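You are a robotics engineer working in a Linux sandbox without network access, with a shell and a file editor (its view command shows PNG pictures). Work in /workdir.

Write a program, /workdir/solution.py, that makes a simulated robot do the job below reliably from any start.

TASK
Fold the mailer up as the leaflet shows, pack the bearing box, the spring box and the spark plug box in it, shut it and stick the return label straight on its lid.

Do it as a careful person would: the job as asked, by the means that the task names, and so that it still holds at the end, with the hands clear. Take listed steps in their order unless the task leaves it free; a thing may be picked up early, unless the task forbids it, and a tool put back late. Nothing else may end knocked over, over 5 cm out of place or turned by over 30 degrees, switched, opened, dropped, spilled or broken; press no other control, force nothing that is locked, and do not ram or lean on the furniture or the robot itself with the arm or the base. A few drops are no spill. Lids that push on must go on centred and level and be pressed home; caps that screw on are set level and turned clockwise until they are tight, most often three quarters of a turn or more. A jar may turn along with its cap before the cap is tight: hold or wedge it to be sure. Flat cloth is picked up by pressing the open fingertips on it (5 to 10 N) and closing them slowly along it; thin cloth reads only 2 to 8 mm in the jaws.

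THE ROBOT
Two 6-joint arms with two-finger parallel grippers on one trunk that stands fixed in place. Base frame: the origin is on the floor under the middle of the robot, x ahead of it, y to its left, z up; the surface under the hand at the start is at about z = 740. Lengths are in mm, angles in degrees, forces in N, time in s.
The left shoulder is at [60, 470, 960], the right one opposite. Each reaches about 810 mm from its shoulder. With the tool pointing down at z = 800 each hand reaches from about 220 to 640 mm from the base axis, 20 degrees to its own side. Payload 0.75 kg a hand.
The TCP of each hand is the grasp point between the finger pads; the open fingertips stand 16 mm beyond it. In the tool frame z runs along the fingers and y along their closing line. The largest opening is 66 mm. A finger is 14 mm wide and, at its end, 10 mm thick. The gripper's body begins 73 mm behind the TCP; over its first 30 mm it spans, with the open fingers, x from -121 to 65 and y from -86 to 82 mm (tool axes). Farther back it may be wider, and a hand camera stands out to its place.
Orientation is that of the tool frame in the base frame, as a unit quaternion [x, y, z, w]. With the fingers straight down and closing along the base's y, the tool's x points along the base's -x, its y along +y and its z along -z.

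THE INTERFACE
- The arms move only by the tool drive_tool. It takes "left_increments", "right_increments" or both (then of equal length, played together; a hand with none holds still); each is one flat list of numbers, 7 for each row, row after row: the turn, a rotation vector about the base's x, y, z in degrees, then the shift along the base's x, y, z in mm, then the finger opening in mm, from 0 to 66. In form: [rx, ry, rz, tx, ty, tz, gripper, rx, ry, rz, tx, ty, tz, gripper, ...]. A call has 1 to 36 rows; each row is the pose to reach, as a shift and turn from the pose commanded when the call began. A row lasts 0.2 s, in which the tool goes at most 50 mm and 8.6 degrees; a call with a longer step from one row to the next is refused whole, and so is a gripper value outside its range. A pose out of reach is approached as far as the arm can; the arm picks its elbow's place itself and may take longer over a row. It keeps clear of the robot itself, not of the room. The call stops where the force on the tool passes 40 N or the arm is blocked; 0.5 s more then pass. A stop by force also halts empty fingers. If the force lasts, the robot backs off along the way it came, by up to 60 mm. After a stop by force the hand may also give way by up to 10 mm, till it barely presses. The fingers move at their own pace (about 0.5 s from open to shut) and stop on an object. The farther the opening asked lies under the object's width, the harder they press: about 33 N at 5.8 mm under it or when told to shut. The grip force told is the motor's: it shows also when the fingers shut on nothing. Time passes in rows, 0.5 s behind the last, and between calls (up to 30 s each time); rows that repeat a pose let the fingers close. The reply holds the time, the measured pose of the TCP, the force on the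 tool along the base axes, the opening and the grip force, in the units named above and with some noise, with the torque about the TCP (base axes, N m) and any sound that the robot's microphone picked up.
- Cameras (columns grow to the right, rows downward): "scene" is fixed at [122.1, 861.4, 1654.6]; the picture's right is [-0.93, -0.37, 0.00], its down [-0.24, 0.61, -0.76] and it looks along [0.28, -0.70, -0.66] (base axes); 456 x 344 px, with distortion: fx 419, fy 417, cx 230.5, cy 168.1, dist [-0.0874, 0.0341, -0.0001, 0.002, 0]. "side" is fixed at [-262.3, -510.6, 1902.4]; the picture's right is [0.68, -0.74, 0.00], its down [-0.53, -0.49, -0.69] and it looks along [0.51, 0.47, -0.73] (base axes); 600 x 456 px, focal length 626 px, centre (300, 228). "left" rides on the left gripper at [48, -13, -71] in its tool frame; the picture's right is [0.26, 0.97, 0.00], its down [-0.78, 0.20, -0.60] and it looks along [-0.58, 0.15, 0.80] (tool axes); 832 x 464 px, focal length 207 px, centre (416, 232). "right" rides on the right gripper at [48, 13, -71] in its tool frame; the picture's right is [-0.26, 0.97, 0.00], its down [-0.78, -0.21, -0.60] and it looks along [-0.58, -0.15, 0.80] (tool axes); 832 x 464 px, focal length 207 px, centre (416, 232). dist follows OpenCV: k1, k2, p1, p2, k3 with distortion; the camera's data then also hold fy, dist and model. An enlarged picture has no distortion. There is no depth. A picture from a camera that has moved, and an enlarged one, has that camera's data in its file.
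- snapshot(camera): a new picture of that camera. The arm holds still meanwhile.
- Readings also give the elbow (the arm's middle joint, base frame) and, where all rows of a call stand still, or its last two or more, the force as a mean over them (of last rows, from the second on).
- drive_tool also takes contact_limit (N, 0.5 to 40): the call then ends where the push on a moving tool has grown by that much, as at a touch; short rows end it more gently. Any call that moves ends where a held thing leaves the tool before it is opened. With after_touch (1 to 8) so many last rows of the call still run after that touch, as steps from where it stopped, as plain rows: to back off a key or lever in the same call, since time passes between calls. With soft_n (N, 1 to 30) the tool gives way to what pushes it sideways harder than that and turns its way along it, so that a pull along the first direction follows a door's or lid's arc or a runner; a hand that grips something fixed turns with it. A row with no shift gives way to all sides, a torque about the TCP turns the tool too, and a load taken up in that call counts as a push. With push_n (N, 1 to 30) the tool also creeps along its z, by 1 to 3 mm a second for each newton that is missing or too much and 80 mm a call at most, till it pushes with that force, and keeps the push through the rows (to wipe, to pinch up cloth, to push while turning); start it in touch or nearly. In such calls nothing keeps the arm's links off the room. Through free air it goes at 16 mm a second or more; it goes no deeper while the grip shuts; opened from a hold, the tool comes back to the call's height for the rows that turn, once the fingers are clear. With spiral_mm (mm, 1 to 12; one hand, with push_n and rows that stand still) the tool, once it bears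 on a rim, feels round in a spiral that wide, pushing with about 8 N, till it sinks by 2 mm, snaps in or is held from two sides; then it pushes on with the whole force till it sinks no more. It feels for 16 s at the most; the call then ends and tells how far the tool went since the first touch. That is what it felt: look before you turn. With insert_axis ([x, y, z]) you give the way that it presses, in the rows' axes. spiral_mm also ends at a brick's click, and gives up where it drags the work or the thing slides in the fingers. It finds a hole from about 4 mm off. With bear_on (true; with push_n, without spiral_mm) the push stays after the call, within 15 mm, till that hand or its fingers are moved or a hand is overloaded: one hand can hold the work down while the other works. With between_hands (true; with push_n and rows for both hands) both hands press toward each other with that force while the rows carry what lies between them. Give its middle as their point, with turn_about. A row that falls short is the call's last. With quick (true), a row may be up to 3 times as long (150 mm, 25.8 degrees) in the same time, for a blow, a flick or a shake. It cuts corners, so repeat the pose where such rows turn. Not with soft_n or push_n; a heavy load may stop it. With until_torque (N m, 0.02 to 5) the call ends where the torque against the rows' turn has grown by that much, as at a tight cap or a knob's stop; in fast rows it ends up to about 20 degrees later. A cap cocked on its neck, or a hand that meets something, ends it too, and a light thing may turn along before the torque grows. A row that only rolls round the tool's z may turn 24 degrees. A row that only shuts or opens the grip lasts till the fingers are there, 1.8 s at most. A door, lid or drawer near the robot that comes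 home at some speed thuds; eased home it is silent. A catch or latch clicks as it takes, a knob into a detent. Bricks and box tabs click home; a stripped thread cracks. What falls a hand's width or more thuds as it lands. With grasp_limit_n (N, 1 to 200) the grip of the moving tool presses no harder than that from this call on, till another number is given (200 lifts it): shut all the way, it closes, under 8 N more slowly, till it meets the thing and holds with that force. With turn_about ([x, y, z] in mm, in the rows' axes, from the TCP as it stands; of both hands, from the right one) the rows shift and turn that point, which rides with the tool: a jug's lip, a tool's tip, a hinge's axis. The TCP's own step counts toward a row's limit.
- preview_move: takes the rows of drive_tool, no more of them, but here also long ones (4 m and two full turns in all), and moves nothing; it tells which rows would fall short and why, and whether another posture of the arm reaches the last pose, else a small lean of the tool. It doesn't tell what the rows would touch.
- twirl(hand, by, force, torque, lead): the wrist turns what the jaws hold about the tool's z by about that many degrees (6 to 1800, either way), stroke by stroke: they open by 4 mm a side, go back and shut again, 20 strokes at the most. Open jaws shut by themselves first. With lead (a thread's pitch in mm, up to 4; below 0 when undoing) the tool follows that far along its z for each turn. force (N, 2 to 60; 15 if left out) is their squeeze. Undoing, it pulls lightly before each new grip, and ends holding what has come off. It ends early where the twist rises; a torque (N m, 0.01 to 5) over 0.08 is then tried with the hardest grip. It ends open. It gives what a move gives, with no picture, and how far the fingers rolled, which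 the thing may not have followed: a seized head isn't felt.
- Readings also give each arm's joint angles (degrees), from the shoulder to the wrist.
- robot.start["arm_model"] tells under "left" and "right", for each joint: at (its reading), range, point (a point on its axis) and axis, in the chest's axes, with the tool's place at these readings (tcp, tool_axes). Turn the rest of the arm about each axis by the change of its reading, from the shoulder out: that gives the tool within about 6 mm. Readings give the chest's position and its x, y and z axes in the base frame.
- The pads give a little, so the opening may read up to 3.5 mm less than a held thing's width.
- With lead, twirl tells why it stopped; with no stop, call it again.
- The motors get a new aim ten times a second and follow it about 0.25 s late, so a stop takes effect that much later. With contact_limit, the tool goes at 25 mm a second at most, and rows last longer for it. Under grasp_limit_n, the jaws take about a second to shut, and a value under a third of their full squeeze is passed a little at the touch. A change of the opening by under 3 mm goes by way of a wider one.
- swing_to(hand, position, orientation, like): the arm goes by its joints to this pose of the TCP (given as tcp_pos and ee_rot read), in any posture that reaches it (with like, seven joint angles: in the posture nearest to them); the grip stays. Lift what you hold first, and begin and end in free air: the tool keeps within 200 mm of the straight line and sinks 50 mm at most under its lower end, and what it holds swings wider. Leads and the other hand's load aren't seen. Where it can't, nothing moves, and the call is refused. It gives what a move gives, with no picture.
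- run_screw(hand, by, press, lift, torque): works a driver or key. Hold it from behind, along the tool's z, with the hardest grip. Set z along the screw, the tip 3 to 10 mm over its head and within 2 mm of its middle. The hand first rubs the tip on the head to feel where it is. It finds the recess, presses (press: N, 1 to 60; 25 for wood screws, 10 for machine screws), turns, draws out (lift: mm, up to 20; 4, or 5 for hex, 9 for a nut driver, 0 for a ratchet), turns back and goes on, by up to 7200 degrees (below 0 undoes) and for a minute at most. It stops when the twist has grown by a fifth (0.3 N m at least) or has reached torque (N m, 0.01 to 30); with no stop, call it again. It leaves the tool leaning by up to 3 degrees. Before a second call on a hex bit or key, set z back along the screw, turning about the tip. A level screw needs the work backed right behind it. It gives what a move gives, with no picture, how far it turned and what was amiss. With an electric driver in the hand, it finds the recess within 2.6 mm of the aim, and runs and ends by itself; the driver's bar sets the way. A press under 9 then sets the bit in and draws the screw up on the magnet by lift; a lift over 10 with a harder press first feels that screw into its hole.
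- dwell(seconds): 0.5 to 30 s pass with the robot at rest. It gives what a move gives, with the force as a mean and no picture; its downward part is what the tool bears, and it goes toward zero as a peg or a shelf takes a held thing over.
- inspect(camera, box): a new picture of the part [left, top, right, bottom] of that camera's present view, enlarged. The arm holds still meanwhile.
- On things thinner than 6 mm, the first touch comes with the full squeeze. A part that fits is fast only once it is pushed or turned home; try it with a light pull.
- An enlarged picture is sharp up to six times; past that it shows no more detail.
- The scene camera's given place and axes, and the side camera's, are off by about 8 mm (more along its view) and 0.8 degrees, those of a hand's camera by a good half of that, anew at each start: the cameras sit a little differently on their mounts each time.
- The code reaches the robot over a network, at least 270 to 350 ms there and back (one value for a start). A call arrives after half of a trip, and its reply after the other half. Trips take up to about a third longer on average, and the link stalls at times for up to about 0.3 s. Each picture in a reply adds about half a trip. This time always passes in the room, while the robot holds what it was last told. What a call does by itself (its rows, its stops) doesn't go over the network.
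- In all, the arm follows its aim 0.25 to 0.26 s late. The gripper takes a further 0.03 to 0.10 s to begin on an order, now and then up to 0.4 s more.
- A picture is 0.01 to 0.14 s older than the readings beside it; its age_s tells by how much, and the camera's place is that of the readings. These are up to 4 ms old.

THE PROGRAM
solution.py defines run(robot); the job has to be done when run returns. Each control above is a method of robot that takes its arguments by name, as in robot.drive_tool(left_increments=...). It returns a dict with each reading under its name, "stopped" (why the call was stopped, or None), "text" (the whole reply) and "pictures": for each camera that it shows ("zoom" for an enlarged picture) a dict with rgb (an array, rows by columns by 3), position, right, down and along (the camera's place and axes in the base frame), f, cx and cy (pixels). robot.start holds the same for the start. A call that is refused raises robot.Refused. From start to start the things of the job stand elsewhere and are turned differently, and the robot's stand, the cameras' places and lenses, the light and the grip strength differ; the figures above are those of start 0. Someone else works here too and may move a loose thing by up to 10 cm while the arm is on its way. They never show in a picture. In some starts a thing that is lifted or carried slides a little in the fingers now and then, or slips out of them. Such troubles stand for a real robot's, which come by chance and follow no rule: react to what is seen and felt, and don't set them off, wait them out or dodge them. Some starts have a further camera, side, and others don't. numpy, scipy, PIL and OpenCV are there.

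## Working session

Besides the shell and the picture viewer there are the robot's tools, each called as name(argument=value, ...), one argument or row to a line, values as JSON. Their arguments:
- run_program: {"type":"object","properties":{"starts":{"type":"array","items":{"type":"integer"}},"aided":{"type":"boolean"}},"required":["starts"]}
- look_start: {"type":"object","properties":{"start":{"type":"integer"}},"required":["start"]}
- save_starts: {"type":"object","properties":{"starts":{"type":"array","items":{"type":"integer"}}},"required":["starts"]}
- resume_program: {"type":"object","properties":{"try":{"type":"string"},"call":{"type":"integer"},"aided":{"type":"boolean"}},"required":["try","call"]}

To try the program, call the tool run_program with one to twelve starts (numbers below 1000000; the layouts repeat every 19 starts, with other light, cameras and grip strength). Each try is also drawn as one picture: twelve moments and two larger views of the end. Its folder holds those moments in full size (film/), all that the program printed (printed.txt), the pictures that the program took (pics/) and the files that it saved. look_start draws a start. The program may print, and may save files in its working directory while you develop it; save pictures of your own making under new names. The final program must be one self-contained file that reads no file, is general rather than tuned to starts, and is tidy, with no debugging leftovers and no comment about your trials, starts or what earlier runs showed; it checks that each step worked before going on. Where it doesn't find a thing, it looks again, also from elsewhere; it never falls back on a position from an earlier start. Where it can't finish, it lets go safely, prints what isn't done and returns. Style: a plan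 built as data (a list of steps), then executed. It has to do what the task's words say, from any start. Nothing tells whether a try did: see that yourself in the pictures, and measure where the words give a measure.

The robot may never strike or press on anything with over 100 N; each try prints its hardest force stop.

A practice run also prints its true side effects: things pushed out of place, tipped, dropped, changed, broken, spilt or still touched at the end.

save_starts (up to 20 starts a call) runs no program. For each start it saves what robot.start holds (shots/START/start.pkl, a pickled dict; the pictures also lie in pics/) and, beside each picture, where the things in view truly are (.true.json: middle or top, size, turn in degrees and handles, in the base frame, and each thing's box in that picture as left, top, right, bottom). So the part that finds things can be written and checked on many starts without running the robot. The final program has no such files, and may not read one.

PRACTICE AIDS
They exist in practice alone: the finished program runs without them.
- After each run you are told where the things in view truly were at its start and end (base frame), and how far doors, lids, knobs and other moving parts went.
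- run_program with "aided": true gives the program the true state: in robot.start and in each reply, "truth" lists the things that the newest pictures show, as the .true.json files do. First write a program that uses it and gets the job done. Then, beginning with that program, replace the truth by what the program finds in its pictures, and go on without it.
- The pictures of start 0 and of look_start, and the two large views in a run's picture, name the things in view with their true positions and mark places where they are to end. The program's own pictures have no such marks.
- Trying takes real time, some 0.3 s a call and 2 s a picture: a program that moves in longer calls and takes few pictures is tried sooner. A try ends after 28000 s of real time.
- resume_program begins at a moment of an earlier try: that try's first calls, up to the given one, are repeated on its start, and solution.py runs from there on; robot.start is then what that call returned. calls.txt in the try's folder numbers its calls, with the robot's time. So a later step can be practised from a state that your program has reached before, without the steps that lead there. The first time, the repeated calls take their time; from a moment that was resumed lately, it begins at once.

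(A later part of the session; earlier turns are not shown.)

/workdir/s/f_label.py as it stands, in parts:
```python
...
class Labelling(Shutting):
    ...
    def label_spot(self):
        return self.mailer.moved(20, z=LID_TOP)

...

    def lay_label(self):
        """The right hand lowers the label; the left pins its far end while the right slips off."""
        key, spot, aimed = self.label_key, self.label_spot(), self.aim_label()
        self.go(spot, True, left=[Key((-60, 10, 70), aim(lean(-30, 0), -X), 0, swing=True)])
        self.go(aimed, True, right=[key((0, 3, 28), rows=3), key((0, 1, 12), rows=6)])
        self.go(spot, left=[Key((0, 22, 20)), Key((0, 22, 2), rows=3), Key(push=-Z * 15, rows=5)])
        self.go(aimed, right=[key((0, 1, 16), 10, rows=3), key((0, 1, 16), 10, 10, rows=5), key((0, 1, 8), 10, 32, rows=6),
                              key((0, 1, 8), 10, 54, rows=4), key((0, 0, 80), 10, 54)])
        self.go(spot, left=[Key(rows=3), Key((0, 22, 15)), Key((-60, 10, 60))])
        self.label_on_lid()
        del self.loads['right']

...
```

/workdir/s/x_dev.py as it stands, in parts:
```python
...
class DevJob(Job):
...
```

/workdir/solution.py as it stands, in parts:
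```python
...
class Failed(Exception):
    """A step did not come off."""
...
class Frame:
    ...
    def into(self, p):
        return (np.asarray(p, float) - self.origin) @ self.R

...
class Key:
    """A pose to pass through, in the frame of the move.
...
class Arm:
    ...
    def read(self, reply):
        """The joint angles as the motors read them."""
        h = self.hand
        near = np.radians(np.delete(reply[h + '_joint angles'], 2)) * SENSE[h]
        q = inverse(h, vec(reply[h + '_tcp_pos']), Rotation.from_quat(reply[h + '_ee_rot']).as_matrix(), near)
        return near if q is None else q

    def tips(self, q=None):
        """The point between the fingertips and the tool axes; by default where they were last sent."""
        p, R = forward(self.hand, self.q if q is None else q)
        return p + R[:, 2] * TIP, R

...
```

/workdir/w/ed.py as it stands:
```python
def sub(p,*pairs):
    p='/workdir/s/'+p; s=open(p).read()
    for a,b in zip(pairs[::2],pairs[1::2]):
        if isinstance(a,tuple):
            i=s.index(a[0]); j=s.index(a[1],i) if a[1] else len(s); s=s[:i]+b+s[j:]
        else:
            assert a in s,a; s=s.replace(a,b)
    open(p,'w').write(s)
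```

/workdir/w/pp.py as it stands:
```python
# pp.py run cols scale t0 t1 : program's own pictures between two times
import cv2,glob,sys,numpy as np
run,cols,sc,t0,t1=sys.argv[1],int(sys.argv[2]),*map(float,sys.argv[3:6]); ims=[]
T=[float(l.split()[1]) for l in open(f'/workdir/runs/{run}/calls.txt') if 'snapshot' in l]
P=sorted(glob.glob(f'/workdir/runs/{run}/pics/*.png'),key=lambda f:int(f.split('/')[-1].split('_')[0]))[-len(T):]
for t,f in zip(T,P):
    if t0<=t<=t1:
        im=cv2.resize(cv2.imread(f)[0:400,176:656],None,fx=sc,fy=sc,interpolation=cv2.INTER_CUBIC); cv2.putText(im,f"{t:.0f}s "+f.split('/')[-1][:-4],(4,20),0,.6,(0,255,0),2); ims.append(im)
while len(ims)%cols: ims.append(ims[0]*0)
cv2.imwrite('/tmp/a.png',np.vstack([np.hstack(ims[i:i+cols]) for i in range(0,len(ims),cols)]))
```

View /tmp/b.png

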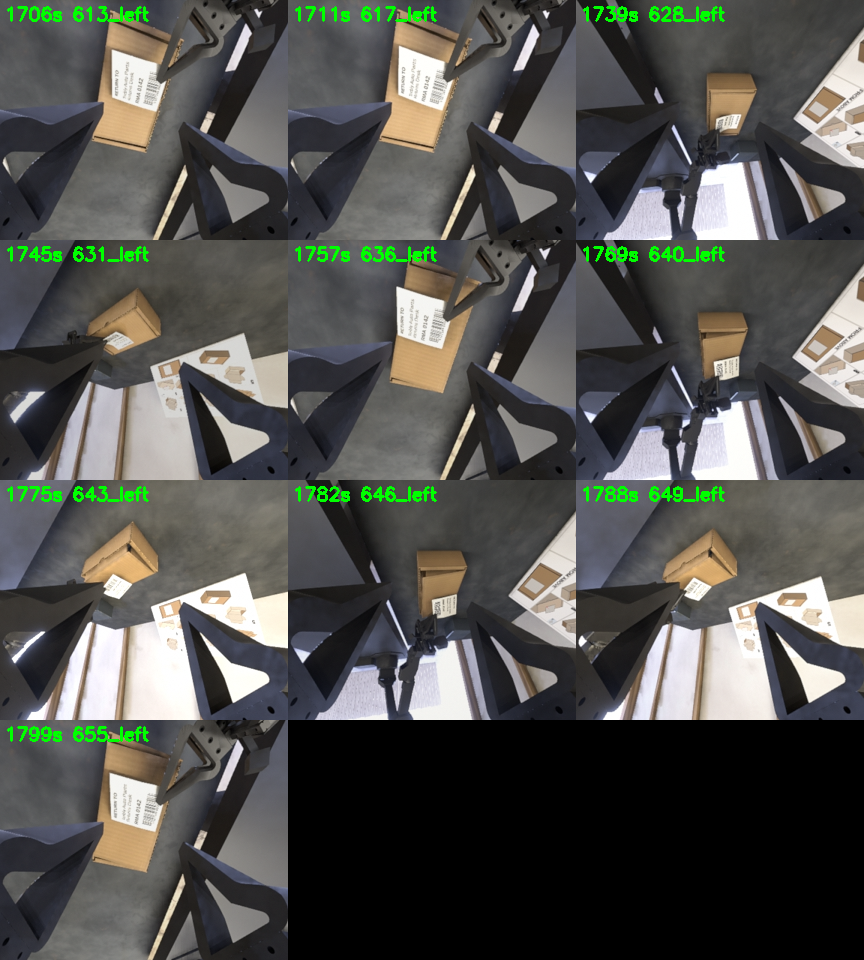

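View /tmp/a.png

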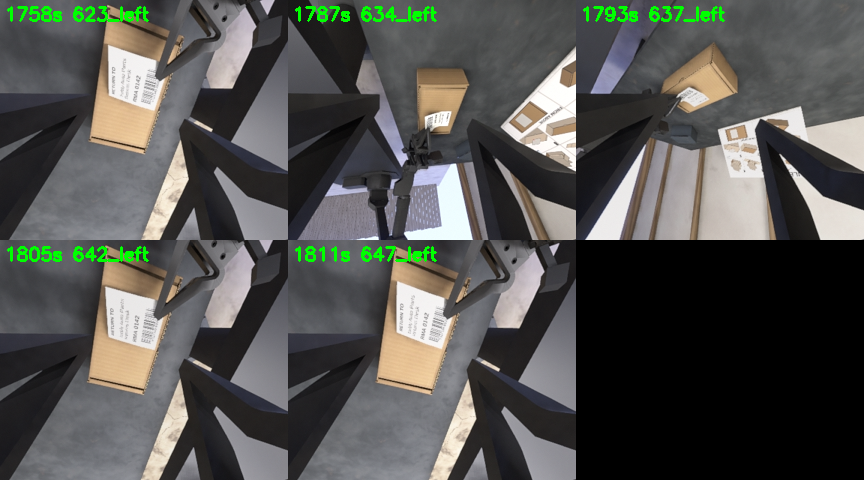

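```bash
cd /workdir; diff old/s_076/f_label.py s/f_label.py; diff old/s_076/b_bot.py s/b_bot.py; diff old/s_076/a_geo.py s/a_geo.py; ls -d runs/0[678]*/ | wc -l; grep -l "stick the label on: stopped" runs/*/printed.txt; grep -h "stick the label on" runs/*/printed.txt | cut -c1-150
```

```text
41c41,63
<         return self.shoot_from(left=(x, y, LID_TOP + 235, -90, (x, y)))
---
>         return self.shoot_from(left=(min(x, 400), max(y, -10), LID_TOP + 235, -90, (x, y)))
> 
>     def touch_lid(self, place, keys):
>         """Swing the shut left hand in to the first key and play the rest; it leans more where the mailer is far off."""
>         upright, leaning = ([Key(keys[0].p, aim(lean(*tilt), -X), 0, swing=True), *keys[1:]] for tilt in ((-15, 0), (-32, -15)))
>         self.go(place, left=upright if self.m.can('left', place, upright) else leaning)
> 
>     def stroke_lid(self, x, way):
>         """Draw the lid this way under one fingertip; where the lid can go no farther, the whole mailer follows."""
>         p, pull = vec(x, 0, LID_TOP + 2), unit(way) * 5 - Z * 10
>         self.touch_lid(self.mailer, [Key(p + Z * 60), Key(p + Z * 10), Key(p, rows=2), Key(p, push=-Z * 10, rows=3),
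>                                      Key(push=pull, rows=2), Key(p + way, push=pull, rows=int(np.linalg.norm(way) / 5) + 3),
>                                      Key(rows=3), Key(p + way + Z * 60)])
> 
>     def draw_back(self):
>         """If the shut mailer has been moved far from its place, draw it back; a label in the jaws waits over the feeder."""
>         way = self.mailer.into(self.station('tray').origin)
>         if np.linalg.norm(way) > 40:
>             if self.loads:
>                 self.go(self.label, True, right=[self.label_key((0, 5, 90), swing=True)])
>             self.stroke_lid(0, way)
>             self.mailer = self.mailer.moved(*way[:2] * 0.9)
>             self.look()
69c91,93
<             miss = self.sight_label(self.from_above(), spot.moved(z=HOVER), hanging, 40)
---
>             views = self.from_above()
>             self.check_mailer(views)
>             miss = self.sight_label(views, spot.moved(z=HOVER), hanging, 40)
86c110
<                               key((0, 1, 8), 10, 70, rows=6), key((0, 0, 80), 10, 70)])
---
>                               key((0, 1, 8), 10, 54, rows=4), key((0, 0, 80), 10, 54)])
92a117
>             self.draw_back()
104,105c129,130
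<         """Dab the label down all over, drawing the lid toward the front wall, and see that the label lies straight."""
<         R, push, keys = aim(lean(-15, 0), -X), (0, -2, -7), []
---
>         """Dab the label down all over, and see that it lies straight."""
>         push, keys = (0, -2, -7), [Key((0, 30, 60))]
107,108c132,133
<             keys += [Key((x, y, 14), R), Key((x, y, 2), rows=2), Key(push=push, rows=2), Key(push=push, rows=1), Key((x, y, 14), rows=2)]
<         self.go(self.label_spot().moved(*self.label_on_lid()), left=[Key((0, 30, 60), R, 0, swing=True), *keys, Key((-30, 0, 70))])
---
>             keys += [Key((x, y, 14)), Key((x, y, 2), rows=2), Key(push=push, rows=2), Key(push=push, rows=1), Key((x, y, 14), rows=2)]
>         self.touch_lid(self.label_spot().moved(*self.label_on_lid()), [*keys, Key((-30, 0, 70))])
111a137,143
> 
>     def press_home(self):
>         """Draw the lid up to the front wall, beside the label, and see that it is down."""
>         self.stroke_lid(-32, -Y * 14)
>         self.look()
>         if self.angles['back'] + self.angles['lid'] < 172:
>             raise Failed('the lid stands open')
91a92,94
>     def near(self, other, shift, spin):
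>         return np.linalg.norm(self.origin - other.origin) < shift and abs(wrap(self.yaw - other.yaw)) < spin
> 
164
runs/070_start30/printed.txt
runs/074_start66/printed.txt
runs/077_start125/printed.txt
runs/085_start146/printed.txt
runs/085_start152/printed.txt
stick the label on: stopped in row 19 (right hand): the held thing left the tool; the commanded pose is now the measured one
33 stick the label on tries 2
1658 s, stick the label on: right hand out of reach, approached as far as the arm can: row 19 (row 19: the arm can't take that pose from this posture;
1706 s, stick the label on: right hand out of reach, approached as far as the arm can: row 21 (row 21: the arm can't take that pose from this posture;
1719 s, stick the label on: stopped in row 4 (right hand): the held thing left the tool; the commanded pose is now the measured one
1728 s, stick the label on: the label is not where it was
1759 s, stick the label on: the label is not where it was
1790 s, stick the label on: the label is not where it was
1820 s, stick the label on: the label is not where it was
Could not stick the label on: the label is not where it was.
- stick the label on
2113 s, stick the label on: the mailer has moved
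35 stick the label on tries 2
2078 s, stick the label on: the mailer has moved
35 stick the label on tries 2
1998 s, stick the label on: the label is not to be seen
2015 s, stick the label on: the label is not to be seen
2032 s, stick the label on: the label is not to be seen
35 stick the label on tries 4
1988 s, stick the label on: the mailer has moved
35 stick the label on tries 2
2245 s, stick the label on: the mailer has moved
35 stick the label on tries 2
2116 s, stick the label on: the mailer has moved
2168 s, stick the label on: stopped in row 6 (left hand): the force on the tool passed its limit at 40 N (the readings are from after the stop); the c
2236 s, stick the label on: the label is not on the lid
2305 s, stick the label on: the label is not on the lid
2373 s, stick the label on: the label is not on the lid
2434 s, stick the label on: right hand out of reach, approached as far as the arm can: row 18 (row 18: the arm would meet the robot's body; short by 7
FAILED 35 stick the label on right hand out of reach, approached as far as the arm can: row 18 (row 18: the arm would meet the robot's body; short by 
1998 s, stick the label on: the mailer has moved
2049 s, stick the label on: right hand out of reach, approached as far as the arm can: row 20 (row 20: the arm would meet the robot's body; short by 4
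2074 s, stick the label on: the label is not between the jaws
35 stick the label on tries 4
2050 s, stick the label on: the mailer has moved
35 stick the label on tries 2
2121 s, stick the label on: the mailer has moved
35 stick the label on tries 2
2051 s, stick the label on: the mailer has moved
35 stick the label on tries 2
2132 s, stick the label on: the mailer has moved
35 stick the label on tries 2
1999 s, stick the label on: the mailer has moved
35 stick the label on tries 2
1884 s, stick the label on: right hand out of reach, approached as far as the arm can: row 23 (row 23: the arm can't take that pose from this posture;
35 stick the label on tries 2
1982 s, stick the label on: the mailer has moved
35 stick the label on tries 2
1867 s, stick the label on: the mailer has moved
35 stick the label on tries 2
1915 s, stick the label on: the mailer has moved
35 stick the label on tries 2
1977 s, stick the label on: the mailer has moved
35 stick the label on tries 2
1730 s, stick the label on: stopped in row 2 (left hand): the force on the tool passed its limit at 40 N (the readings are from after the stop); the c
1775 s, stick the label on: the mailer has moved
1778 s, stick the label on: stopped in row 2 (left hand): the force on the tool passed its limit at 40 N (the readings are from after the stop); the c
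```

```bash
cd /workdir; cat s/x_dev.py | head -120; ls runs/081_start132; grep -n "" runs/081_start132/log.txt | tail -45 | cut -c1-200
```

```text
# ---- dev harness
import pickle, sys, os, glob
np.set_printoptions(precision=1, suppress=True, linewidth=200)
TN={'front wall':'front','back wall':'back','lid':'lid','tuck flap':'tuck'}
for _h in HANDS: TN.update({f'{_h} {a}':f'{_h} {b}' for a,b in (('outer wall','outer'),('wall top','top'),('inner wall','inner'),('front ear','front ear'),('back ear','back ear'),('lid wing','wing'))})
def true_angles(T): return {TN[t['name'][7:]]:t['now'] for t in T if 'now' in t and t['name'][7:] in TN}
def tied(A):
    A=dict(A)
    for h in HANDS:
        t,i=A.pop(h+' top',None),A.pop(h+' inner',None)
        if t is not None and i is not None: A[h+' inner']=(t+i)/2
    return A
def short(A): return ' '.join(f"{''.join(w[0] for w in n.split()) if ' ' in n else n}={a:.0f}" for n,a in A.items() if abs(a)>=1.5)
def true_pose(T,angles):
    m=T.get('mailer'); src,dst=([(0,0)],[m['centre'][:2]]) if m else ([],[]); pl=fold_up(angles)
    for t in T.values():
        n=TN.get(t['name'][7:])
        if n and n.split()[-1] in('outer','inner','top','front','back','lid'):
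            R,tt=pl[n]; o=PANELS[n][3]; c=(o.min(0)+o.max(0))/2
            if n.endswith('inner'): c[0]=np.sign(c[0])*204.3
            src.append((R@c+tt)[:2]); dst.append(t['centre'][:2])
    if len(src)<3: return None
    a,b=np.array(src)@[1,1j],np.array(dst)@[1,1j]; z=((b-b.mean())*np.conj(a-a.mean())).sum(); z/=abs(z); o=b.mean()-z*a.mean()
    return Frame(o.real,o.imag,np.degrees(np.angle(z)))
def f3(F): return np.r_[F.origin[:2],F.yaw]
def log(*a):
    with open('log.txt','a') as f: print(*a,file=f)
class Spy:
    "the robot, recording"
    def __init__(s,r): s.r=r; s.Refused=r.Refused; s.start=r.start; s.T={}; s.new={}; s.n=0; s.pics=[]; s.all={}; os.makedirs('v',exist_ok=True)
    def __getattr__(s,n):
        def f(**k):
            r=getattr(s.r,n)(**k)
            if n in('snapshot','inspect'):
                T={t['name']:t for t in r.get('truth',[])}; s.T.update(T); s.new.update(T); s.all[s.n]=T; p=dict(r['pictures'][k['camera'] if n=='snapshot' else 'zoom']); p['png']=cv2.imencode('.png',p.pop('rgb')[:,:,::-1])[1]
                pickle.dump(dict(pic=p,hand=k['camera'],truth=T,reply=s.last,step=s.job.i,errors=s.job.errors),open(f'v/{s.n:03d}.pkl','wb')); s.pics.append(s.n); s.n+=1
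            else:
                s.last={a:b for a,b in r.items() if a not in('pictures','arm_model','truth')}
                x=[l for l in r['text'].split('\n') if l and not l.startswith(('left_','right_','chest','time','stops so')) and 'joints allow' not in l and 'of its own' not in l]
                if x: log(f"      t{r['time']:.0f}",*x)
            return r
        return f
KEEP=('errors','mailer','label','leaflet','angles','boxes','held','bias','label_grip','A','locked','loads')
Motion.measured=lambda m,h: m.arms[h].tips(m.arms[h].read(m.reply)+m.arms[h].offset)
class DevJob(Job):
    i=-1; bias=None; label_grip=None; A={}
    def go(s,frame=None,carrying=False,**keys):
        try: Job.go(s,frame,carrying,**keys)
        finally:
            F=frame or s.mailer
            if s.i>0: log(f"        t{s.m.reply['time']:.0f}",*[f"{h[0]}{F.into(s.m.measured(h)[0]).round().astype(int).tolist()} e{(F.R.T@(s.m.measured(h)[0]-s.m.arms[h].tips()[0])).round().astype(int).tolist()}".replace(', ',',')+(f" g{s.m.opening(h):.0f}" if s.m.opening(h)>1 else '')+f" F{np.linalg.norm(s.m.reply[h+'_force']):.0f}" for h in keys])
    def sight_label(s,views,place,*a):
        r=Job.sight_label(s,views,place,*a); t=s.m.robot.new.get('return label'); log('    label',s.m.robot.n-1,r,*([t['centre'],t.get('yaw'),t.get('tilt'),'place',f3(place)] if t else [])); return r
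    def look(s,*a): s.m.robot.pics=[]; return Job.look(s,*a)
    def shoot(s,*h): s.m.robot.new={}; return Job.shoot(s,*h)
    def true(s):
        T={}
        for n in s.m.robot.pics[-4:]: T.update(s.m.robot.all[n])
        s.A=true_angles(T.values()); P=true_pose(T,{**s.angles,**s.A}); s.A=tied(s.A)
        if P and s.bias is None: s.bias=f3(s.mailer)-f3(P); s.bias[2]=wrap(s.bias[2])
        return P and Frame(*(f3(P)+s.bias))
    def track(s,bends,doubtful):
        before=(f3(s.mailer),dict(s.angles)); ok=Job.track(s,bends,doubtful); P=s.true(); m=s.m.robot.new.get('mailer',{})
        with open('looks.pkl','ab') as f: pickle.dump(dict(step=s.i,pics=s.m.robot.pics,bends=bends,doubtful=list(doubtful),before=before,pose=P and f3(P),angles=dict(s.A),got=(f3(s.mailer),dict(s.angles)),held=s.held,tilt=m.get('tilt')),f)
        e=f3(s.mailer)-f3(P or s.mailer); e[2]=wrap(e[2]); E={n:s.angles[n]-a for n,a in s.A.items()}; bad={n:d for n,d in E.items() if abs(d)>10}
        log(f"    look{s.m.robot.pics}",'' if ok else 'UNSEEN',f3(s.mailer),short(s.angles),f"TILT {m['tilt']}" if m.get('tilt') else '','ERR',e,short({n:d for n,d in E.items() if abs(d)>3}))
        if P and (bad or not ok or abs(e).max()>4):
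            print('TRACK',s.i,s.m.robot.pics,ok,e,short(bad))
            if TRUTH: s.mailer=P; s.angles={**s.angles,**bends,**s.A}; return True
        return ok
    def probe(s,tag='',only='',print=print):
        r=s.m.robot.snapshot(camera='scene'); A=true_angles(r['truth'])
        print(tag,' '.join(f"{''.join(w[0] for w in n.split())}={a:.1f}" for n,a in sorted(A.items()) if any(w in n for w in only.split(','))),*[f"{h[0]}{s.mailer.into(s.m.measured(h)[0])} g{s.m.opening(h):.1f} F{s.mailer.R.T@s.m.reply[h+'_force']}" for h in s.free_hands()],*[l for l in s.m.reply['text'].split('\n') if 'heard' in l]); return A
    def find_box(s,name,views):
        r=Job.find_box(s,name,views); t=s.m.robot.new.get(name); F=s.boxes[name]
        log('    box',s.m.robot.pics[-2:],name,f3(F),round(r,2),*([(F.origin[:2]-t['centre'][:2]).round(),round(wrap(F.yaw-t['yaw'],90)),'z',t['foot_top_z'],'tilt',t['tilt']] if t else [])); return r
def dev(st):
    if st.action is not Job.survey: st.action=getattr(DevJob,st.action.__name__)
    return st
_cal=calibrate
def calibrate(shots):
    global align; _al=align
    def align(*a): r=_al(*a); log('hits',(r[2]*100).astype(int)); return r
    try: return _cal(shots)
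    finally: align=_al
def run(robot):
    sp=Spy(robot); sp.last={a:b for a,b in robot.start.items() if a not in('pictures','arm_model','truth')}; j=sp.job=DevJob(Motion(sp)); plan=make_plan()
    if FROM>=0:
        S=pickle.load(open(f'/workdir/runs/{RESUME[:3]}_{os.getcwd().split("_")[-1]}/state{FROM}.pkl','rb')); sp.last=S['last']
        for k,v in S['job'].items(): setattr(j,k,Frame(*v[1:]) if type(v)==tuple and v[0]=='F' else v)
        j.boxes={n:Frame(*v) for n,v in j.boxes.items()}
        for h in HANDS: j.m.arms[h].__dict__.update(S['arms'][h])
    if 'experiment' in globals(): j.i=FROM; return experiment(j,plan)
    for j.i,st in list(enumerate(plan))[max(FROM,0):TO]:
        d={k:getattr(j,k) for k in KEEP}; d['boxes']={n:f3(F) for n,F in d['boxes'].items()}
        pickle.dump(dict(time=j.m.reply['time'],last=sp.last,job={k:('F',*f3(v),v.origin[2]) if isinstance(v,Frame) else v for k,v in d.items()},arms={h:a.__dict__ for h,a in j.m.arms.items()}),open(f'state{j.i}.pkl','wb'))
        log(f"== {j.i} t{j.m.reply['time']:.0f}",st.what)
        try:
            j.perform(dev(st))
            if j.i==0: j.true(); log('survey',j.bias,j.errors,f3(j.leaflet),f3(j.label))
        except Failed as e: print('FAILED',j.i,st.what,e,'|',short(j.angles)); log('FAILED',e); break
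        if j.tries: print(j.i,st.what,'tries',j.tries+1)
    else:
        print('END',short(j.angles))
    j.finish()
    for cam in ('side','scene'):
        if cam in robot.start['pictures'] or FROM>=0:
            try: sp.snapshot(camera=cam)
            except robot.Refused: pass
calls.txt
film
film.png
log.txt
looks.pkl
pics
printed.txt
solution.py
state0.pkl
state1.pkl
state10.pkl
state11.pkl
state12.pkl
state13.pkl
state14.pkl
state15.pkl
state16.pkl
state17.pkl
state18.pkl
state19.pkl
state2.pkl
state20.pkl
state21.pkl
state22.pkl
state23.pkl
state24.pkl
state25.pkl
state26.pkl
state27.pkl
state28.pkl
state29.pkl
state3.pkl
state30.pkl
state31.pkl
state32.pkl
state33.pkl
state34.pkl
state35.pkl
state36.pkl
state37.pkl
state4.pkl
state5.pkl
state6.pkl
state7.pkl
state8.pkl
state9.pkl
v
334:        t1826 l[-212,-70,242] e[-1,0,-3] g66 F6 r[219,-40,241] e[1,0,-4] g66 F5
335:    look[151, 152]  [365.3  18.9 -93.8] front=93 back=88 lid=96 tuck=89 lo=90 li=90 lfe=90 lbe=90 lw=95 ro=90 ri=90 rfe=90 rbe=90 rw=96  ERR [-0.5 -0.1 -0.1] 
336:        t1841 l[388,20,873] e[-2,1,-4] F5
337:        t1847 l[-212,-70,241] e[-1,-1,-4] g66 F7 r[218,-39,246] e[-1,1,1] g66 F3
338:    look[153, 154]  [386.5  18.9 -94. ] front=95 back=84 lid=99 tuck=90 lo=90 li=90 lfe=90 lbe=90 lw=95 ro=90 ri=90 rfe=90 rbe=90 rw=96  ERR [-0.2 -0.1 -0. ] 
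339:    label 154 None [314.0, -453.0, 815.0] -83.0 0 place [385.1  -1.  -94. ]
340:        t1855 l[443,327,1066] e[0,2,-3] g66 F9 r[442,-328,1066] e[-1,-2,-3] g66 F10
341:        t1865 r[70,-40,50] e[0,1,-2] g66 F4
342:    label 157 [ 0.8 -0.4  0.4] [314.0, -453.0, 815.0] -83.0 0 place [ 320.  -451.3  -83.1]
343:        t1870 r[16,-28,2] e[0,-1,2] F21
344:        t1875 r[17,-23,87] e[1,-1,-3] F5
345:      t1881 right hand out of reach, approached as far as the arm can: row 23 (row 23: the arm can't take that pose from this posture; short by 9.0 mm and 1.0 degrees)
346:        t1884 r[289,136,61] e[1,1,0] F3
347:        t1888 l[-210,-69,245] e[1,1,0] g66 F7
348:        t1895 l[-183,-142,275] e[2,2,0] g66 F7
349:    look[158, 159]  [386.8  16.8 -94.1] front=93 back=84 lid=99 tuck=90 lo=90 li=90 lfe=90 lbe=90 lw=95 ro=90 ri=90 rfe=90 rbe=90 rw=96  ERR [ 0.1 -2.2 -0.1] 
350:    label 159 None [531.0, -302.0, 860.0] -140.0 62 place [385.4  -3.1 -94.1]
351:        t1902 r[16,-26,47] e[0,1,2] F5
352:        t1908 l[371,24,944] e[-1,1,0] g66 F11
353:    label 160 [ 1.2 -2.1  2.4] [377.0, -6.0, 837.0] -89.0 30 place [383.4  -3.  -92.1]
354:        t1913 r[16,-26,43] e[0,1,-2] F4
355:        t1914 l[372,23,944] e[0,0,0] g66 F7
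356:    label 161 [ 2.6 -1.   0.1] [378.0, -7.0, 833.0] -92.0 31 place [383.4  -3.  -92.1]
357:        t1926 l[-59,11,70] e[1,1,0] F4
358:        t1929 r[16,-26,13] e[0,0,1] F6
359:        t1932 l[-1,20,2] e[-1,-2,0] F19
360:        t1938 r[65,-40,96] e[0,0,-3] g10 F5
361:        t1940 l[-58,11,60] e[2,1,0] F9
362:        t1950 l[372,22,943] e[0,0,-1] g66 F10
363:    label 162 [ 1.3 -2.3 -0.5] [379.0, -4.0, 803.0] -95.0 2 place [385.4  -3.1 -94.1]
364:== 36 t1951 press the label down
365:        t1962 l[-209,-69,245] e[1,2,0] g66 F6 r[218,-39,246] e[-1,0,1] g66 F3
366:    look[163, 164]  [385.9  18.7 -93.9] front=95 back=84 lid=99 tuck=90 lo=90 li=90 lfe=90 lbe=90 lw=95 ro=90 ri=90 rfe=90 rbe=90 rw=96  ERR [-0.7 -0.2  0. ] 
367:        t1976 l[372,25,943] e[0,1,-1] g66 F11
368:    label 165 [ 2.8 -1.2 -0.8] [379.0, -4.0, 803.0] -95.0 2 place [384.5  -1.2 -93.9]
369:        t2019 l[-31,0,69] e[-1,0,-1] F10
370:        t2026 l[372,25,945] e[0,1,1] g66 F4
371:    label 166 [ 2.6 -4.6 -1. ] [375.0, -3.0, 803.0] -95.0 2 place [384.5  -1.2 -93.9]
372:== 37 t2028 press the lid home
373:        t2040 l[-210,-69,245] e[0,0,0] g66 F7 r[216,-39,253] e[0,0,0] g66 F4
374:    look[167, 168]  [385.3  19.5 -94. ] front=94 back=86 lid=98 tuck=90 lo=90 li=90 lfe=90 lbe=90 lw=95 ro=90 ri=90 rfe=90 rbe=90 rw=96  ERR [-0.4 -0.2 -0. ] 
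375:        t2053 l[-33,-12,127] e[-1,2,0] F4
376:        t2057 l[-210,-69,247] e[1,1,2] g66 F7 r[218,-42,244] e[0,-2,-1] g66 F1
377:    look[169, 170]  [379.1  19.8 -92.7] front=91 back=90 lid=93 tuck=89 lo=90 li=90 lfe=90 lbe=90 lw=95 ro=90 ri=90 rfe=90 rbe=90 rw=96  ERR [-0.5  0.1 -0.2] 
378:        t2065 l[442,327,1069] e[-1,1,0] g66 F10 r[443,-327,1070] e[0,-1,1] g66 F10
```

```bash
cd /workdir; for f in runs/07[3-9]*/log.txt runs/08[01]*/log.txt; do grep -H -E "^ +t[0-9]+ l\[-?[0-3],(1[89]|2[0-5]),-?[0-9]\] " $f | awk '{print $1,$3,$4,$5}' | sed 's/runs.//;s/.log.txt://' ; done | column -c 200; for k in 146 152; do python3 - <<EOF
import json,glob
P=sorted(glob.glob('runs/085_start$k/pics/*.json'))
print(len(P), P[-1] if P else '')
EOF
done; ls runs/085_start146/film
```

```text
170 runs/085_start146/pics/698_right.json
167 runs/085_start152/pics/686_right.json
00_0s.png
01_46s.png
02_114s.png
03_181s.png
04_298s.png
05_417s.png
06_674s.png
07_947s.png
08_1175s.png
09_1376s.png
10_1704s.png
11_1949s.pngbash: column: command not found
```

```bash
cd /workdir; for f in runs/07[3-9]*/log.txt runs/08[01]*/log.txt; do grep -H -E "^ +t[0-9]+ l\[-?[0-3],(1[89]|2[0-5]),-?[0-9]\] " $f | awk '{print $1,$3,$4,$5}' | sed 's/runs.//;s/.log.txt://' ; done | paste - - -
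```

```text
073_start38 l[0,21,3] e[0,-1,1] F17	073_start41 l[0,21,5] e[0,-1,3] F24	073_start43 l[0,22,2] e[0,0,0] F16
073_start44 l[0,21,3] e[0,-1,1] F20	073_start47 l[0,22,4] e[0,0,2] F19	073_start50 l[0,22,4] e[0,0,2] F20
073_start52 l[0,22,4] e[0,0,2] F19	073_start53 l[1,20,5] e[1,-2,3] F19	073_start54 l[0,21,4] e[0,-1,2] F21
073_start55 l[-1,20,3] e[-1,-2,1] F21	073_start56 l[-1,21,4] e[-1,-1,2] F22	077_start120 l[0,22,3] e[0,0,1] F19
077_start121 l[0,21,5] e[0,-1,3] F22	077_start122 l[-2,20,3] e[-2,-2,1] F22	077_start123 l[1,21,5] e[1,-1,3] F21
077_start124 l[-1,21,4] e[-1,-1,2] F21	077_start125 l[1,20,5] e[1,-2,3] F24	077_start125 l[1,22,5] e[1,0,3] F20
077_start125 l[1,22,6] e[1,0,4] F20	077_start125 l[1,20,7] e[1,-2,5] F21	077_start125 l[0,20,6] e[0,-2,4] F29
077_start126 l[-1,23,4] e[-1,1,2] F19	077_start127 l[0,21,4] e[0,-1,2] F21	077_start128 l[-1,21,4] e[-1,-1,2] F22
077_start129 l[0,21,4] e[0,-1,2] F20	077_start130 l[0,21,4] e[0,-1,2] F21	077_start131 l[0,21,4] e[0,-1,2] F20
079_start125 l[-2,22,5] e[3,0,3] F19	079_start144 l[-2,22,6] e[3,0,4] F20	079_start30 l[-3,23,6] e[2,1,4] F19
079_start49 l[-3,22,7] e[2,0,5] F23	080_start11 l[-3,21,7] e[2,-1,5] F22	080_start125 l[-3,22,5] e[2,0,3] F18
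080_start125 l[-3,21,5] e[2,-1,3] F22	080_start30 l[-2,21,6] e[3,-1,4] F22	080_start49 l[-2,23,6] e[3,1,4] F19
081_start132 l[-1,20,2] e[-1,-2,0] F19	081_start133 l[0,22,2] e[0,0,0] F18	081_start134 l[0,21,2] e[0,-1,0] F18
081_start135 l[1,22,6] e[1,0,4] F20	081_start136 l[-1,22,4] e[-1,0,2] F22	081_start137 l[1,21,3] e[1,-1,1] F18
081_start138 l[-1,21,2] e[-1,-1,0] F18	081_start139 l[1,22,3] e[1,0,1] F16	081_start140 l[1,21,4] e[1,-1,2] F18
081_start142 l[0,19,4] e[0,-3,2] F21	081_start143 l[0,21,5] e[0,-1,3] F21	
```

```bash
cd /workdir; awk '$2>265 && $2<345' runs/085_start147/calls.txt | tr '\n' ';'; python3 w/pp.py 085_start147 4 0.6 270 350; cp /tmp/a.png /tmp/b.png; python3 - <<'EOF'
import cv2,glob,numpy as np
ims=[]
for k in (152,163):
    d=f'/workdir/runs/085_start{k}'
    T=[float(l.split()[1]) for l in open(d+'/calls.txt') if 'snapshot' in l]
    P=sorted(glob.glob(d+'/pics/*.png'),key=lambda f:int(f.split('/')[-1].split('_')[0]))[-len(T):]
    sel=[(t,f) for t,f in zip(T,P) if 1380<t<1560 and 'left' in f][-8:]
    for t,f in sel:
        im=cv2.resize(cv2.imread(f)[0:400,216:616],None,fx=.7,fy=.7); cv2.putText(im,f'{k} {t:.0f}s',(4,20),0,.6,(0,255,0),2); ims.append(im)
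while len(ims)%4: ims.append(ims[0]*0)
cv2.imwrite('/tmp/a.png',np.vstack([np.hstack(ims[i:i+4]) for i in range(0,len(ims),4)]))
EOF
```

```text
118 268.6 s drive_tool;119 270.0 s dwell;120 270.4 s snapshot;121 271.1 s snapshot;122 276.0 s drive_tool;123 277.4 s dwell;124 277.8 s snapshot;125 279.7 s drive_tool;126 281.1 s dwell;127 281.4 s snapshot;128 285.8 s drive_tool;129 287.9 s drive_tool;130 291.2 s drive_tool;131 293.6 s drive_tool;132 294.6 s swing_to;133 295.8 s swing_to;134 297.7 s drive_tool;135 300.1 s drive_tool;136 302.1 s drive_tool;137 305.2 s drive_tool;138 308.1 s drive_tool;139 309.5 s dwell;140 309.8 s snapshot;141 310.5 s snapshot;142 316.6 s drive_tool;143 317.9 s dwell;144 318.3 s snapshot;145 319.0 s snapshot;146 326.9 s drive_tool;147 328.2 s dwell;148 328.6 s snapshot;149 329.2 s snapshot;150 335.7 s drive_tool;151 341.6 s drive_tool;152 343.0 s dwell;153 343.3 s snapshot;
```

View /tmp/b.png

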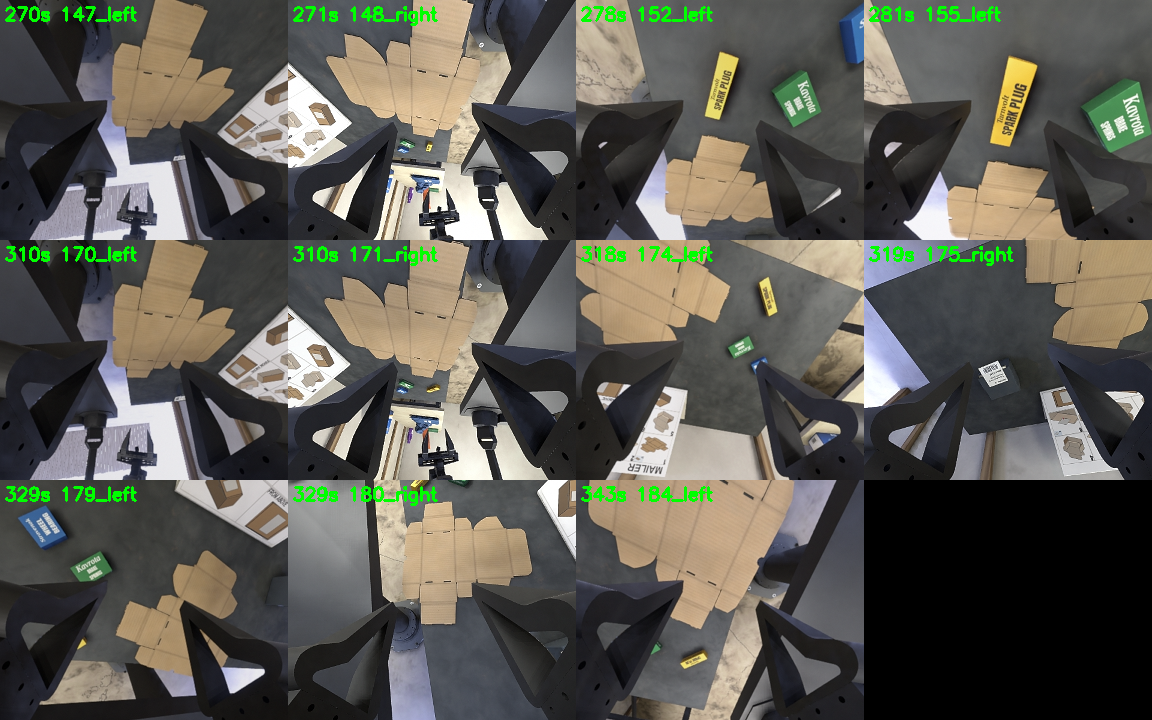

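View /tmp/a.png

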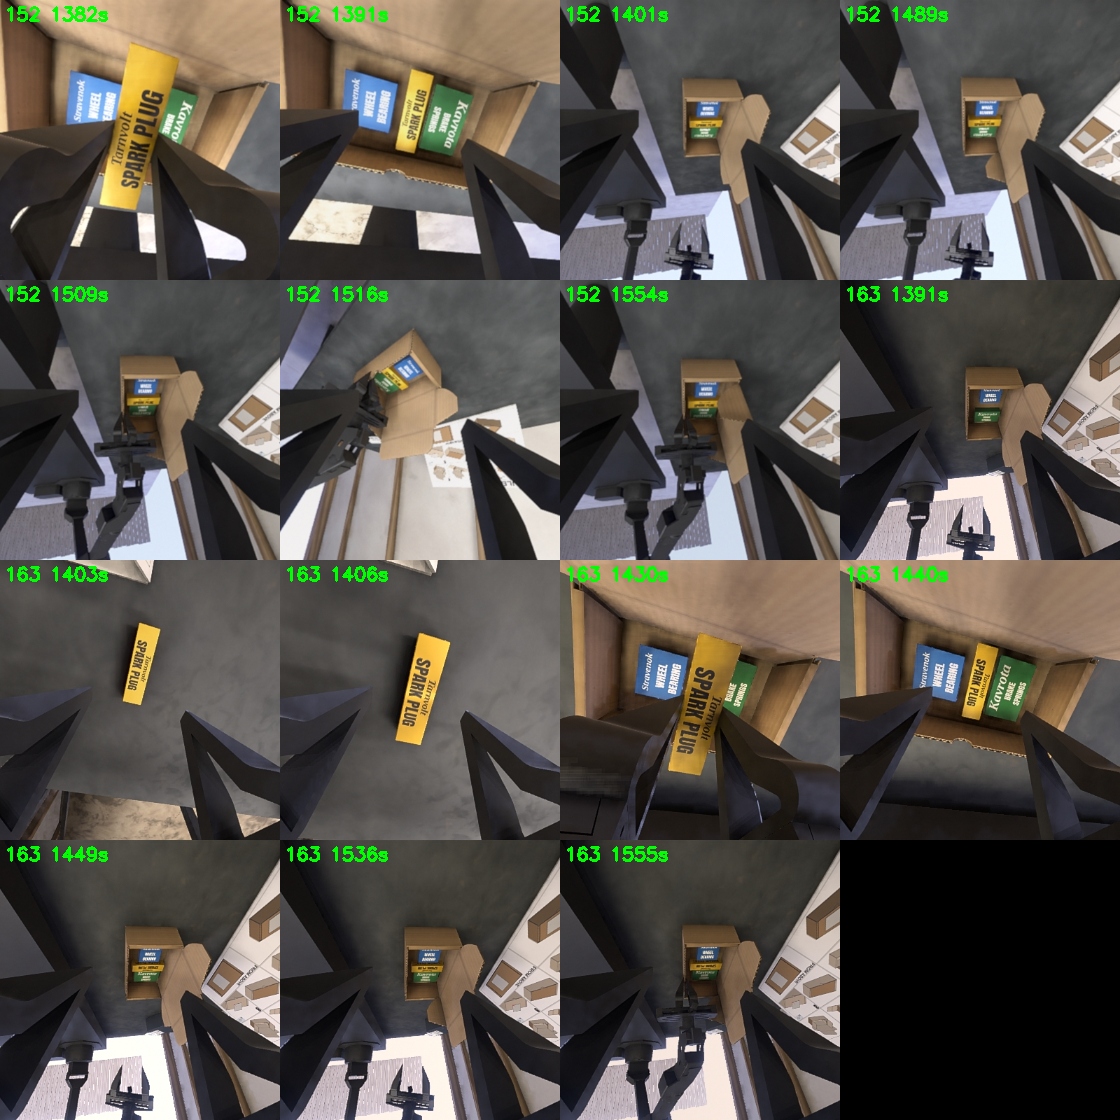

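```bash
cd /workdir; cat w/glue.py; cat w/inj.py; cat w/mk.py; head -3 runs/080_start68/printed.txt; tail -2 runs/080_start68/calls.txt
```

```text
def experiment(j,plan):
    try: experiment2(j,plan)
    except Failed as e: print('FAILED',e)
def experiment2(j,plan):
    global JAW_SLOPE
    K=int(re.findall(r'\d+',os.getcwd())[-1]); mode={11:'air',30:'relay',125:'relay',49:'air3',68:'long'}[K]
    j.i=0; j.survey(); j.i=35
    spot=Frame(440,45,-90,TABLE); true=j.mailer; j.mailer=Frame(370,20,-91); j.peel_label(); j.mailer=true; key=j.label_key
    print(mode)
    def pr(tag,snap=False):
        s=''; L=None
        if snap:
            r=j.m.robot.snapshot(camera='right'); T={t['name']:t for t in r['truth']}; L=T.get('return label',{})
            s=f"label {spot.into(L['centre']).round() if L else ''} {L.get('yaw')} {L.get('tilt')}"
        F=spot.R.T@j.m.reply['right_force']
        if snap: print(tag,f"F{F.round()}",s)
        return F,L
    j.m.wait(20)
    for _ in range({'air':1,'air3':3}.get(mode,0)):
        j.go(right=[Key(grip=8,rows=3),Key(rows=3)]); j.go(right=[Key(grip=0,rows=3),Key(rows=3)]); j.m.wait(15)
    if mode=='long': [j.m.wait(30) for _ in range(4)]
    JAW_SLOPE=33.0; z=20
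    j.go(spot,False,right=[key((0,0,120),swing=True),key((0,0,z+15)),key((0,0,z),rows=4)],left=[Key((-60, 10, 110), aim(lean(-30, 0), -X), 0, swing=True)]); pr('low',1)
    pin=lambda: j.go(spot, left=[Key((-5, 22, 30)), Key((-5, 22, 2), rows=4), Key(push=-Z * 15, rows=4),Key(push=-Z * 15, rows=3)])
    pin()
    j.go(spot, right=[key((0,0,z+4),10,rows=3),Key(rows=2)]); pr('open',1)
    if mode=='relay':
        j.go(spot, right=[key((0,0,z+4),10,4,rows=3)]); j.go(spot,left=[Key(rows=3),Key((-5,22,40))]); j.m.wait(15)
        j.go(spot,right=[key((0,0,70),rows=10)]); pr('lifted',1); j.m.wait(25)
        j.go(spot,right=[key((0,0,z),rows=8)]); pin(); j.go(spot, right=[key((0,0,z+4),10,rows=3),Key(rows=2)]); pr('open',1)
    k=key((0,0,z+4),10); way=polar(j.label_grip[0]-90)
    def pull(R=None,p=k.p):
        Fs=[]
        for s in (3,6,9,12,16,20,25,30):
            j.go(spot,right=[Key(p+way*s,R,rows=2)]); F,L=pr(s); Fs.append(int(F@way))
            if F@way<-24: break
        print(Fs); pr('pulled',1); return Fs[-1]<-13
    if not pull(): return
    j.go(spot,right=[Key(k.p,k.R,rows=6)]); j.go(spot,right=[Key(grip=24,rows=4)]); pr('wide',1)
    j.m.robot.inspect(camera='right',box=[316,200,556,400])
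    j.go(spot,right=[Key(grip=10,rows=4)])
    if not pull(): return
    JAW_SLOPE=72.0; R=key().R; p=k.p*(1,1,0)+Z*16
    j.go(spot,right=[Key(p,R,rows=12)]); pr('steep',1)
    if not pull(R,p): return
    j.go(spot,right=[Key(k.p,k.R,rows=10)]); j.go(spot,right=[Key(k.p,k.R@turn(Z*50),rows=8)]); pr('roll',1)
    pull()

# ---- dev: really displace the shut mailer
_K=int(re.findall(r'\d+',os.getcwd())[-1])%12
LABOFF=[(25,0),(30,0),(25,10),(95,0),(95,270),(60,180),(70,225),(95,315),(80,90),(70,135),(20,0),None][_K]
STALE=_K in(1,3,4,6,9)
_perform=Job.perform
def perform(s,st):
    if s.i==35 and LABOFF:
        s.secure(None); old=s.mailer; h='right' if LABOFF[1]>200 else 'left'; way=polar(LABOFF[1]); p=old.out((0,0,67)); R=aim(vec(-.35,-SIDE[h]*.4,1),-X); pull=way*5-Z*10
        try: s.go(WORLD,**{h:[Key(p+Z*70,R,0,swing=True),Key(p+Z*10),Key(p,rows=2),Key(p,push=-Z*10,rows=3),Key(push=pull,rows=2),Key(p+way*LABOFF[0],push=pull,rows=LABOFF[0]//5),Key(rows=3),Key(p+way*LABOFF[0]+Z*70)]})
        except Failed as e: print('INJ fail',e)
        s.look(); print('INJ label',f3(old),f3(s.mailer),STALE)
        if STALE: s.mailer=old; s.fresh=True
    _perform(s,st)
Job.perform=perform
import sys,pickle,glob,os
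# usage: mk.py FROM TO TRUTH [run_start]   (FROM -1: from the start)
fr,to,tr=map(int,sys.argv[1:4]); head=f'FROM,TO,TRUTH={fr},{to},{tr}\n'
if len(sys.argv)>4:
    d='/workdir/runs/'+sys.argv[4]; t=pickle.load(open(f'{d}/state{fr}.pkl','rb'))['time']
    c=min([(abs(float(l.split()[1])-t),int(l.split()[0])) for l in open(d+'/calls.txt') if l[0].isdigit()])[1]
    head+=f'RESUME={os.path.basename(d)!r}\n'; print('resume',os.path.basename(d),c)
parts=sorted(glob.glob('/workdir/s/[a-w]_*.py'))+['/workdir/s/x_dev.py']
parts+=sys.argv[5:]
open('/workdir/solution.py','w').write(head+''.join(open(p).read() for p in parts))
long
low F[ 6. -4.  7.] label [-3. -3. 18.] -87.0 19
open F[-4.  4. -4.] label [-0. -1. 16.] -86.0 26
72 283.8 s drive_tool
73 284.1 s snapshot
```

```bash
cd /workdir; cat > /tmp/e.py <<'EOF'
exec(open('w/ed.py').read())
sub('f_label.py',
'''    def lay_label(self):
        """The right hand lowers the label; the left pins its far end while the right slips off."""
        key, spot, aimed''',
'''    def slip_off(self, aimed):
        """The left hand pins the label's far end while the right lets go; after a stop it pins again, more lightly."""
        key = self.label_key
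        way = [key((0, 1, 16), 10, rows=3), key((0, 1, 16), 10, 10, rows=5), key((0, 1, 8), 10, 32, rows=6),
               key((0, 1, 8), 10, 54, rows=4), key((0, 0, 80), 10, 54)]
        for force in (15, 12, 9):
            try:
                self.go(self.label_spot(), left=[Key((0, 22, 20)), Key((0, 22, 2), rows=3), Key(push=-Z * force, rows=5)])
                return self.go(aimed, right=way)
            except Failed as why:
                print(f'{self.m.reply["time"]:.0f} s, pin the label: {why}')
                p = aimed.into(self.m.arms['right'].tips()[0])
                way = way[np.argmin([np.linalg.norm(mark.p - p) for mark in way]):]
        raise Failed('the right hand does not come off the label')

    def lay_label(self):
        key, spot, aimed''',
'''        self.go(spot, left=[Key((0, 22, 20)), Key((0, 22, 2), rows=3), Key(push=-Z * 15, rows=5)])
        self.go(aimed, right=[key((0, 1, 16), 10, rows=3), key((0, 1, 16), 10, 10, rows=5), key((0, 1, 8), 10, 32, rows=6),
                              key((0, 1, 8), 10, 54, rows=4), key((0, 0, 80), 10, 54)])
        self.go(spot, left=[Key(rows=3)''',
'''        self.slip_off(aimed)
        self.go(spot, left=[Key(rows=3)''')
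EOF
python3 /tmp/e.py; sed -n 100,135p s/f_label.py
cat > w/inj2.py <<'EOF'

# ---- dev: provoke a force stop while the label is pinned
_K=int(re.findall(r'\d+',os.getcwd())[-1])%6
_go=DevJob.go; _done=[]
def go(s,frame=None,carrying=False,**keys):
    r=keys.get('right')
    if s.i==35 and r and len(r)==5 and r[0].grip==10 and not _done:
        _done.append(1); print('pin force',s.m.reply['left_force'],s.m.reply['left_joint angles'])
        keys['left']=[Key(push=-Z*15,rows=n) for n in [(0,0,2,6,10,0)[_K]] if n]+[Key(push=-Z*48,rows=2 if _K!=1 else 1)]
        if _K in (1,5): keys['right']=[Key(rows=3 if _K==1 else 2),*r]
    return _go(s,frame,carrying,**keys)
DevJob.go=go
EOF
python3 w/mk.py -1 99 0 w/inj2.py; python3 -m py_compile solution.py && echo ok
```

```text
            self.go(aimed, True, right=[key((0, 0, HOVER), rows=4)])
        return aimed

    def slip_off(self, aimed):
        """The left hand pins the label's far end while the right lets go; after a stop it pins again, more lightly."""
        key = self.label_key
        way = [key((0, 1, 16), 10, rows=3), key((0, 1, 16), 10, 10, rows=5), key((0, 1, 8), 10, 32, rows=6),
               key((0, 1, 8), 10, 54, rows=4), key((0, 0, 80), 10, 54)]
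        for force in (15, 12, 9):
            try:
                self.go(self.label_spot(), left=[Key((0, 22, 20)), Key((0, 22, 2), rows=3), Key(push=-Z * force, rows=5)])
                return self.go(aimed, right=way)
            except Failed as why:
                print(f'{self.m.reply["time"]:.0f} s, pin the label: {why}')
                p = aimed.into(self.m.arms['right'].tips()[0])
                way = way[np.argmin([np.linalg.norm(mark.p - p) for mark in way]):]
        raise Failed('the right hand does not come off the label')

    def lay_label(self):
        key, spot, aimed = self.label_key, self.label_spot(), self.aim_label()
        self.go(spot, True, left=[Key((-60, 10, 70), aim(lean(-30, 0), -X), 0, swing=True)])
        self.go(aimed, True, right=[key((0, 3, 28), rows=3), key((0, 1, 12), rows=6)])
        self.slip_off(aimed)
        self.go(spot, left=[Key(rows=3), Key((0, 22, 15)), Key((-60, 10, 60))])
        self.label_on_lid()
        del self.loads['right']

    def stick_label(self):
        if self.sight_label(self.views, self.label_spot()) is None or self.loads:
            self.draw_back()
            if not self.loads:
                self.peel_label()
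            self.lay_label()

    def label_on_lid(self):
        miss = self.sight_label(self.from_above(), self.label_spot())
okTraceback (most recent call last):
  File "/workdir/w/mk.py", line 5, in <module>
    d='/workdir/runs/'+sys.argv[4]; t=pickle.load(open(f'{d}/state{fr}.pkl','rb'))['time']
                                                  ~~~~^^^^^^^^^^^^^^^^^^^^^^^^^^^
FileNotFoundError: [Errno 2] No such file or directory: '/workdir/runs/w/inj2.py/state-1.pkl'
```

```bash
cd /workdir; python3 w/mk.py -1 99 0; cat w/inj2.py >> solution.py; python3 -m py_compile solution.py && echo ok; head -1 solution.py
```

```text
ok
FROM,TO,TRUTH=-1,99,0
```

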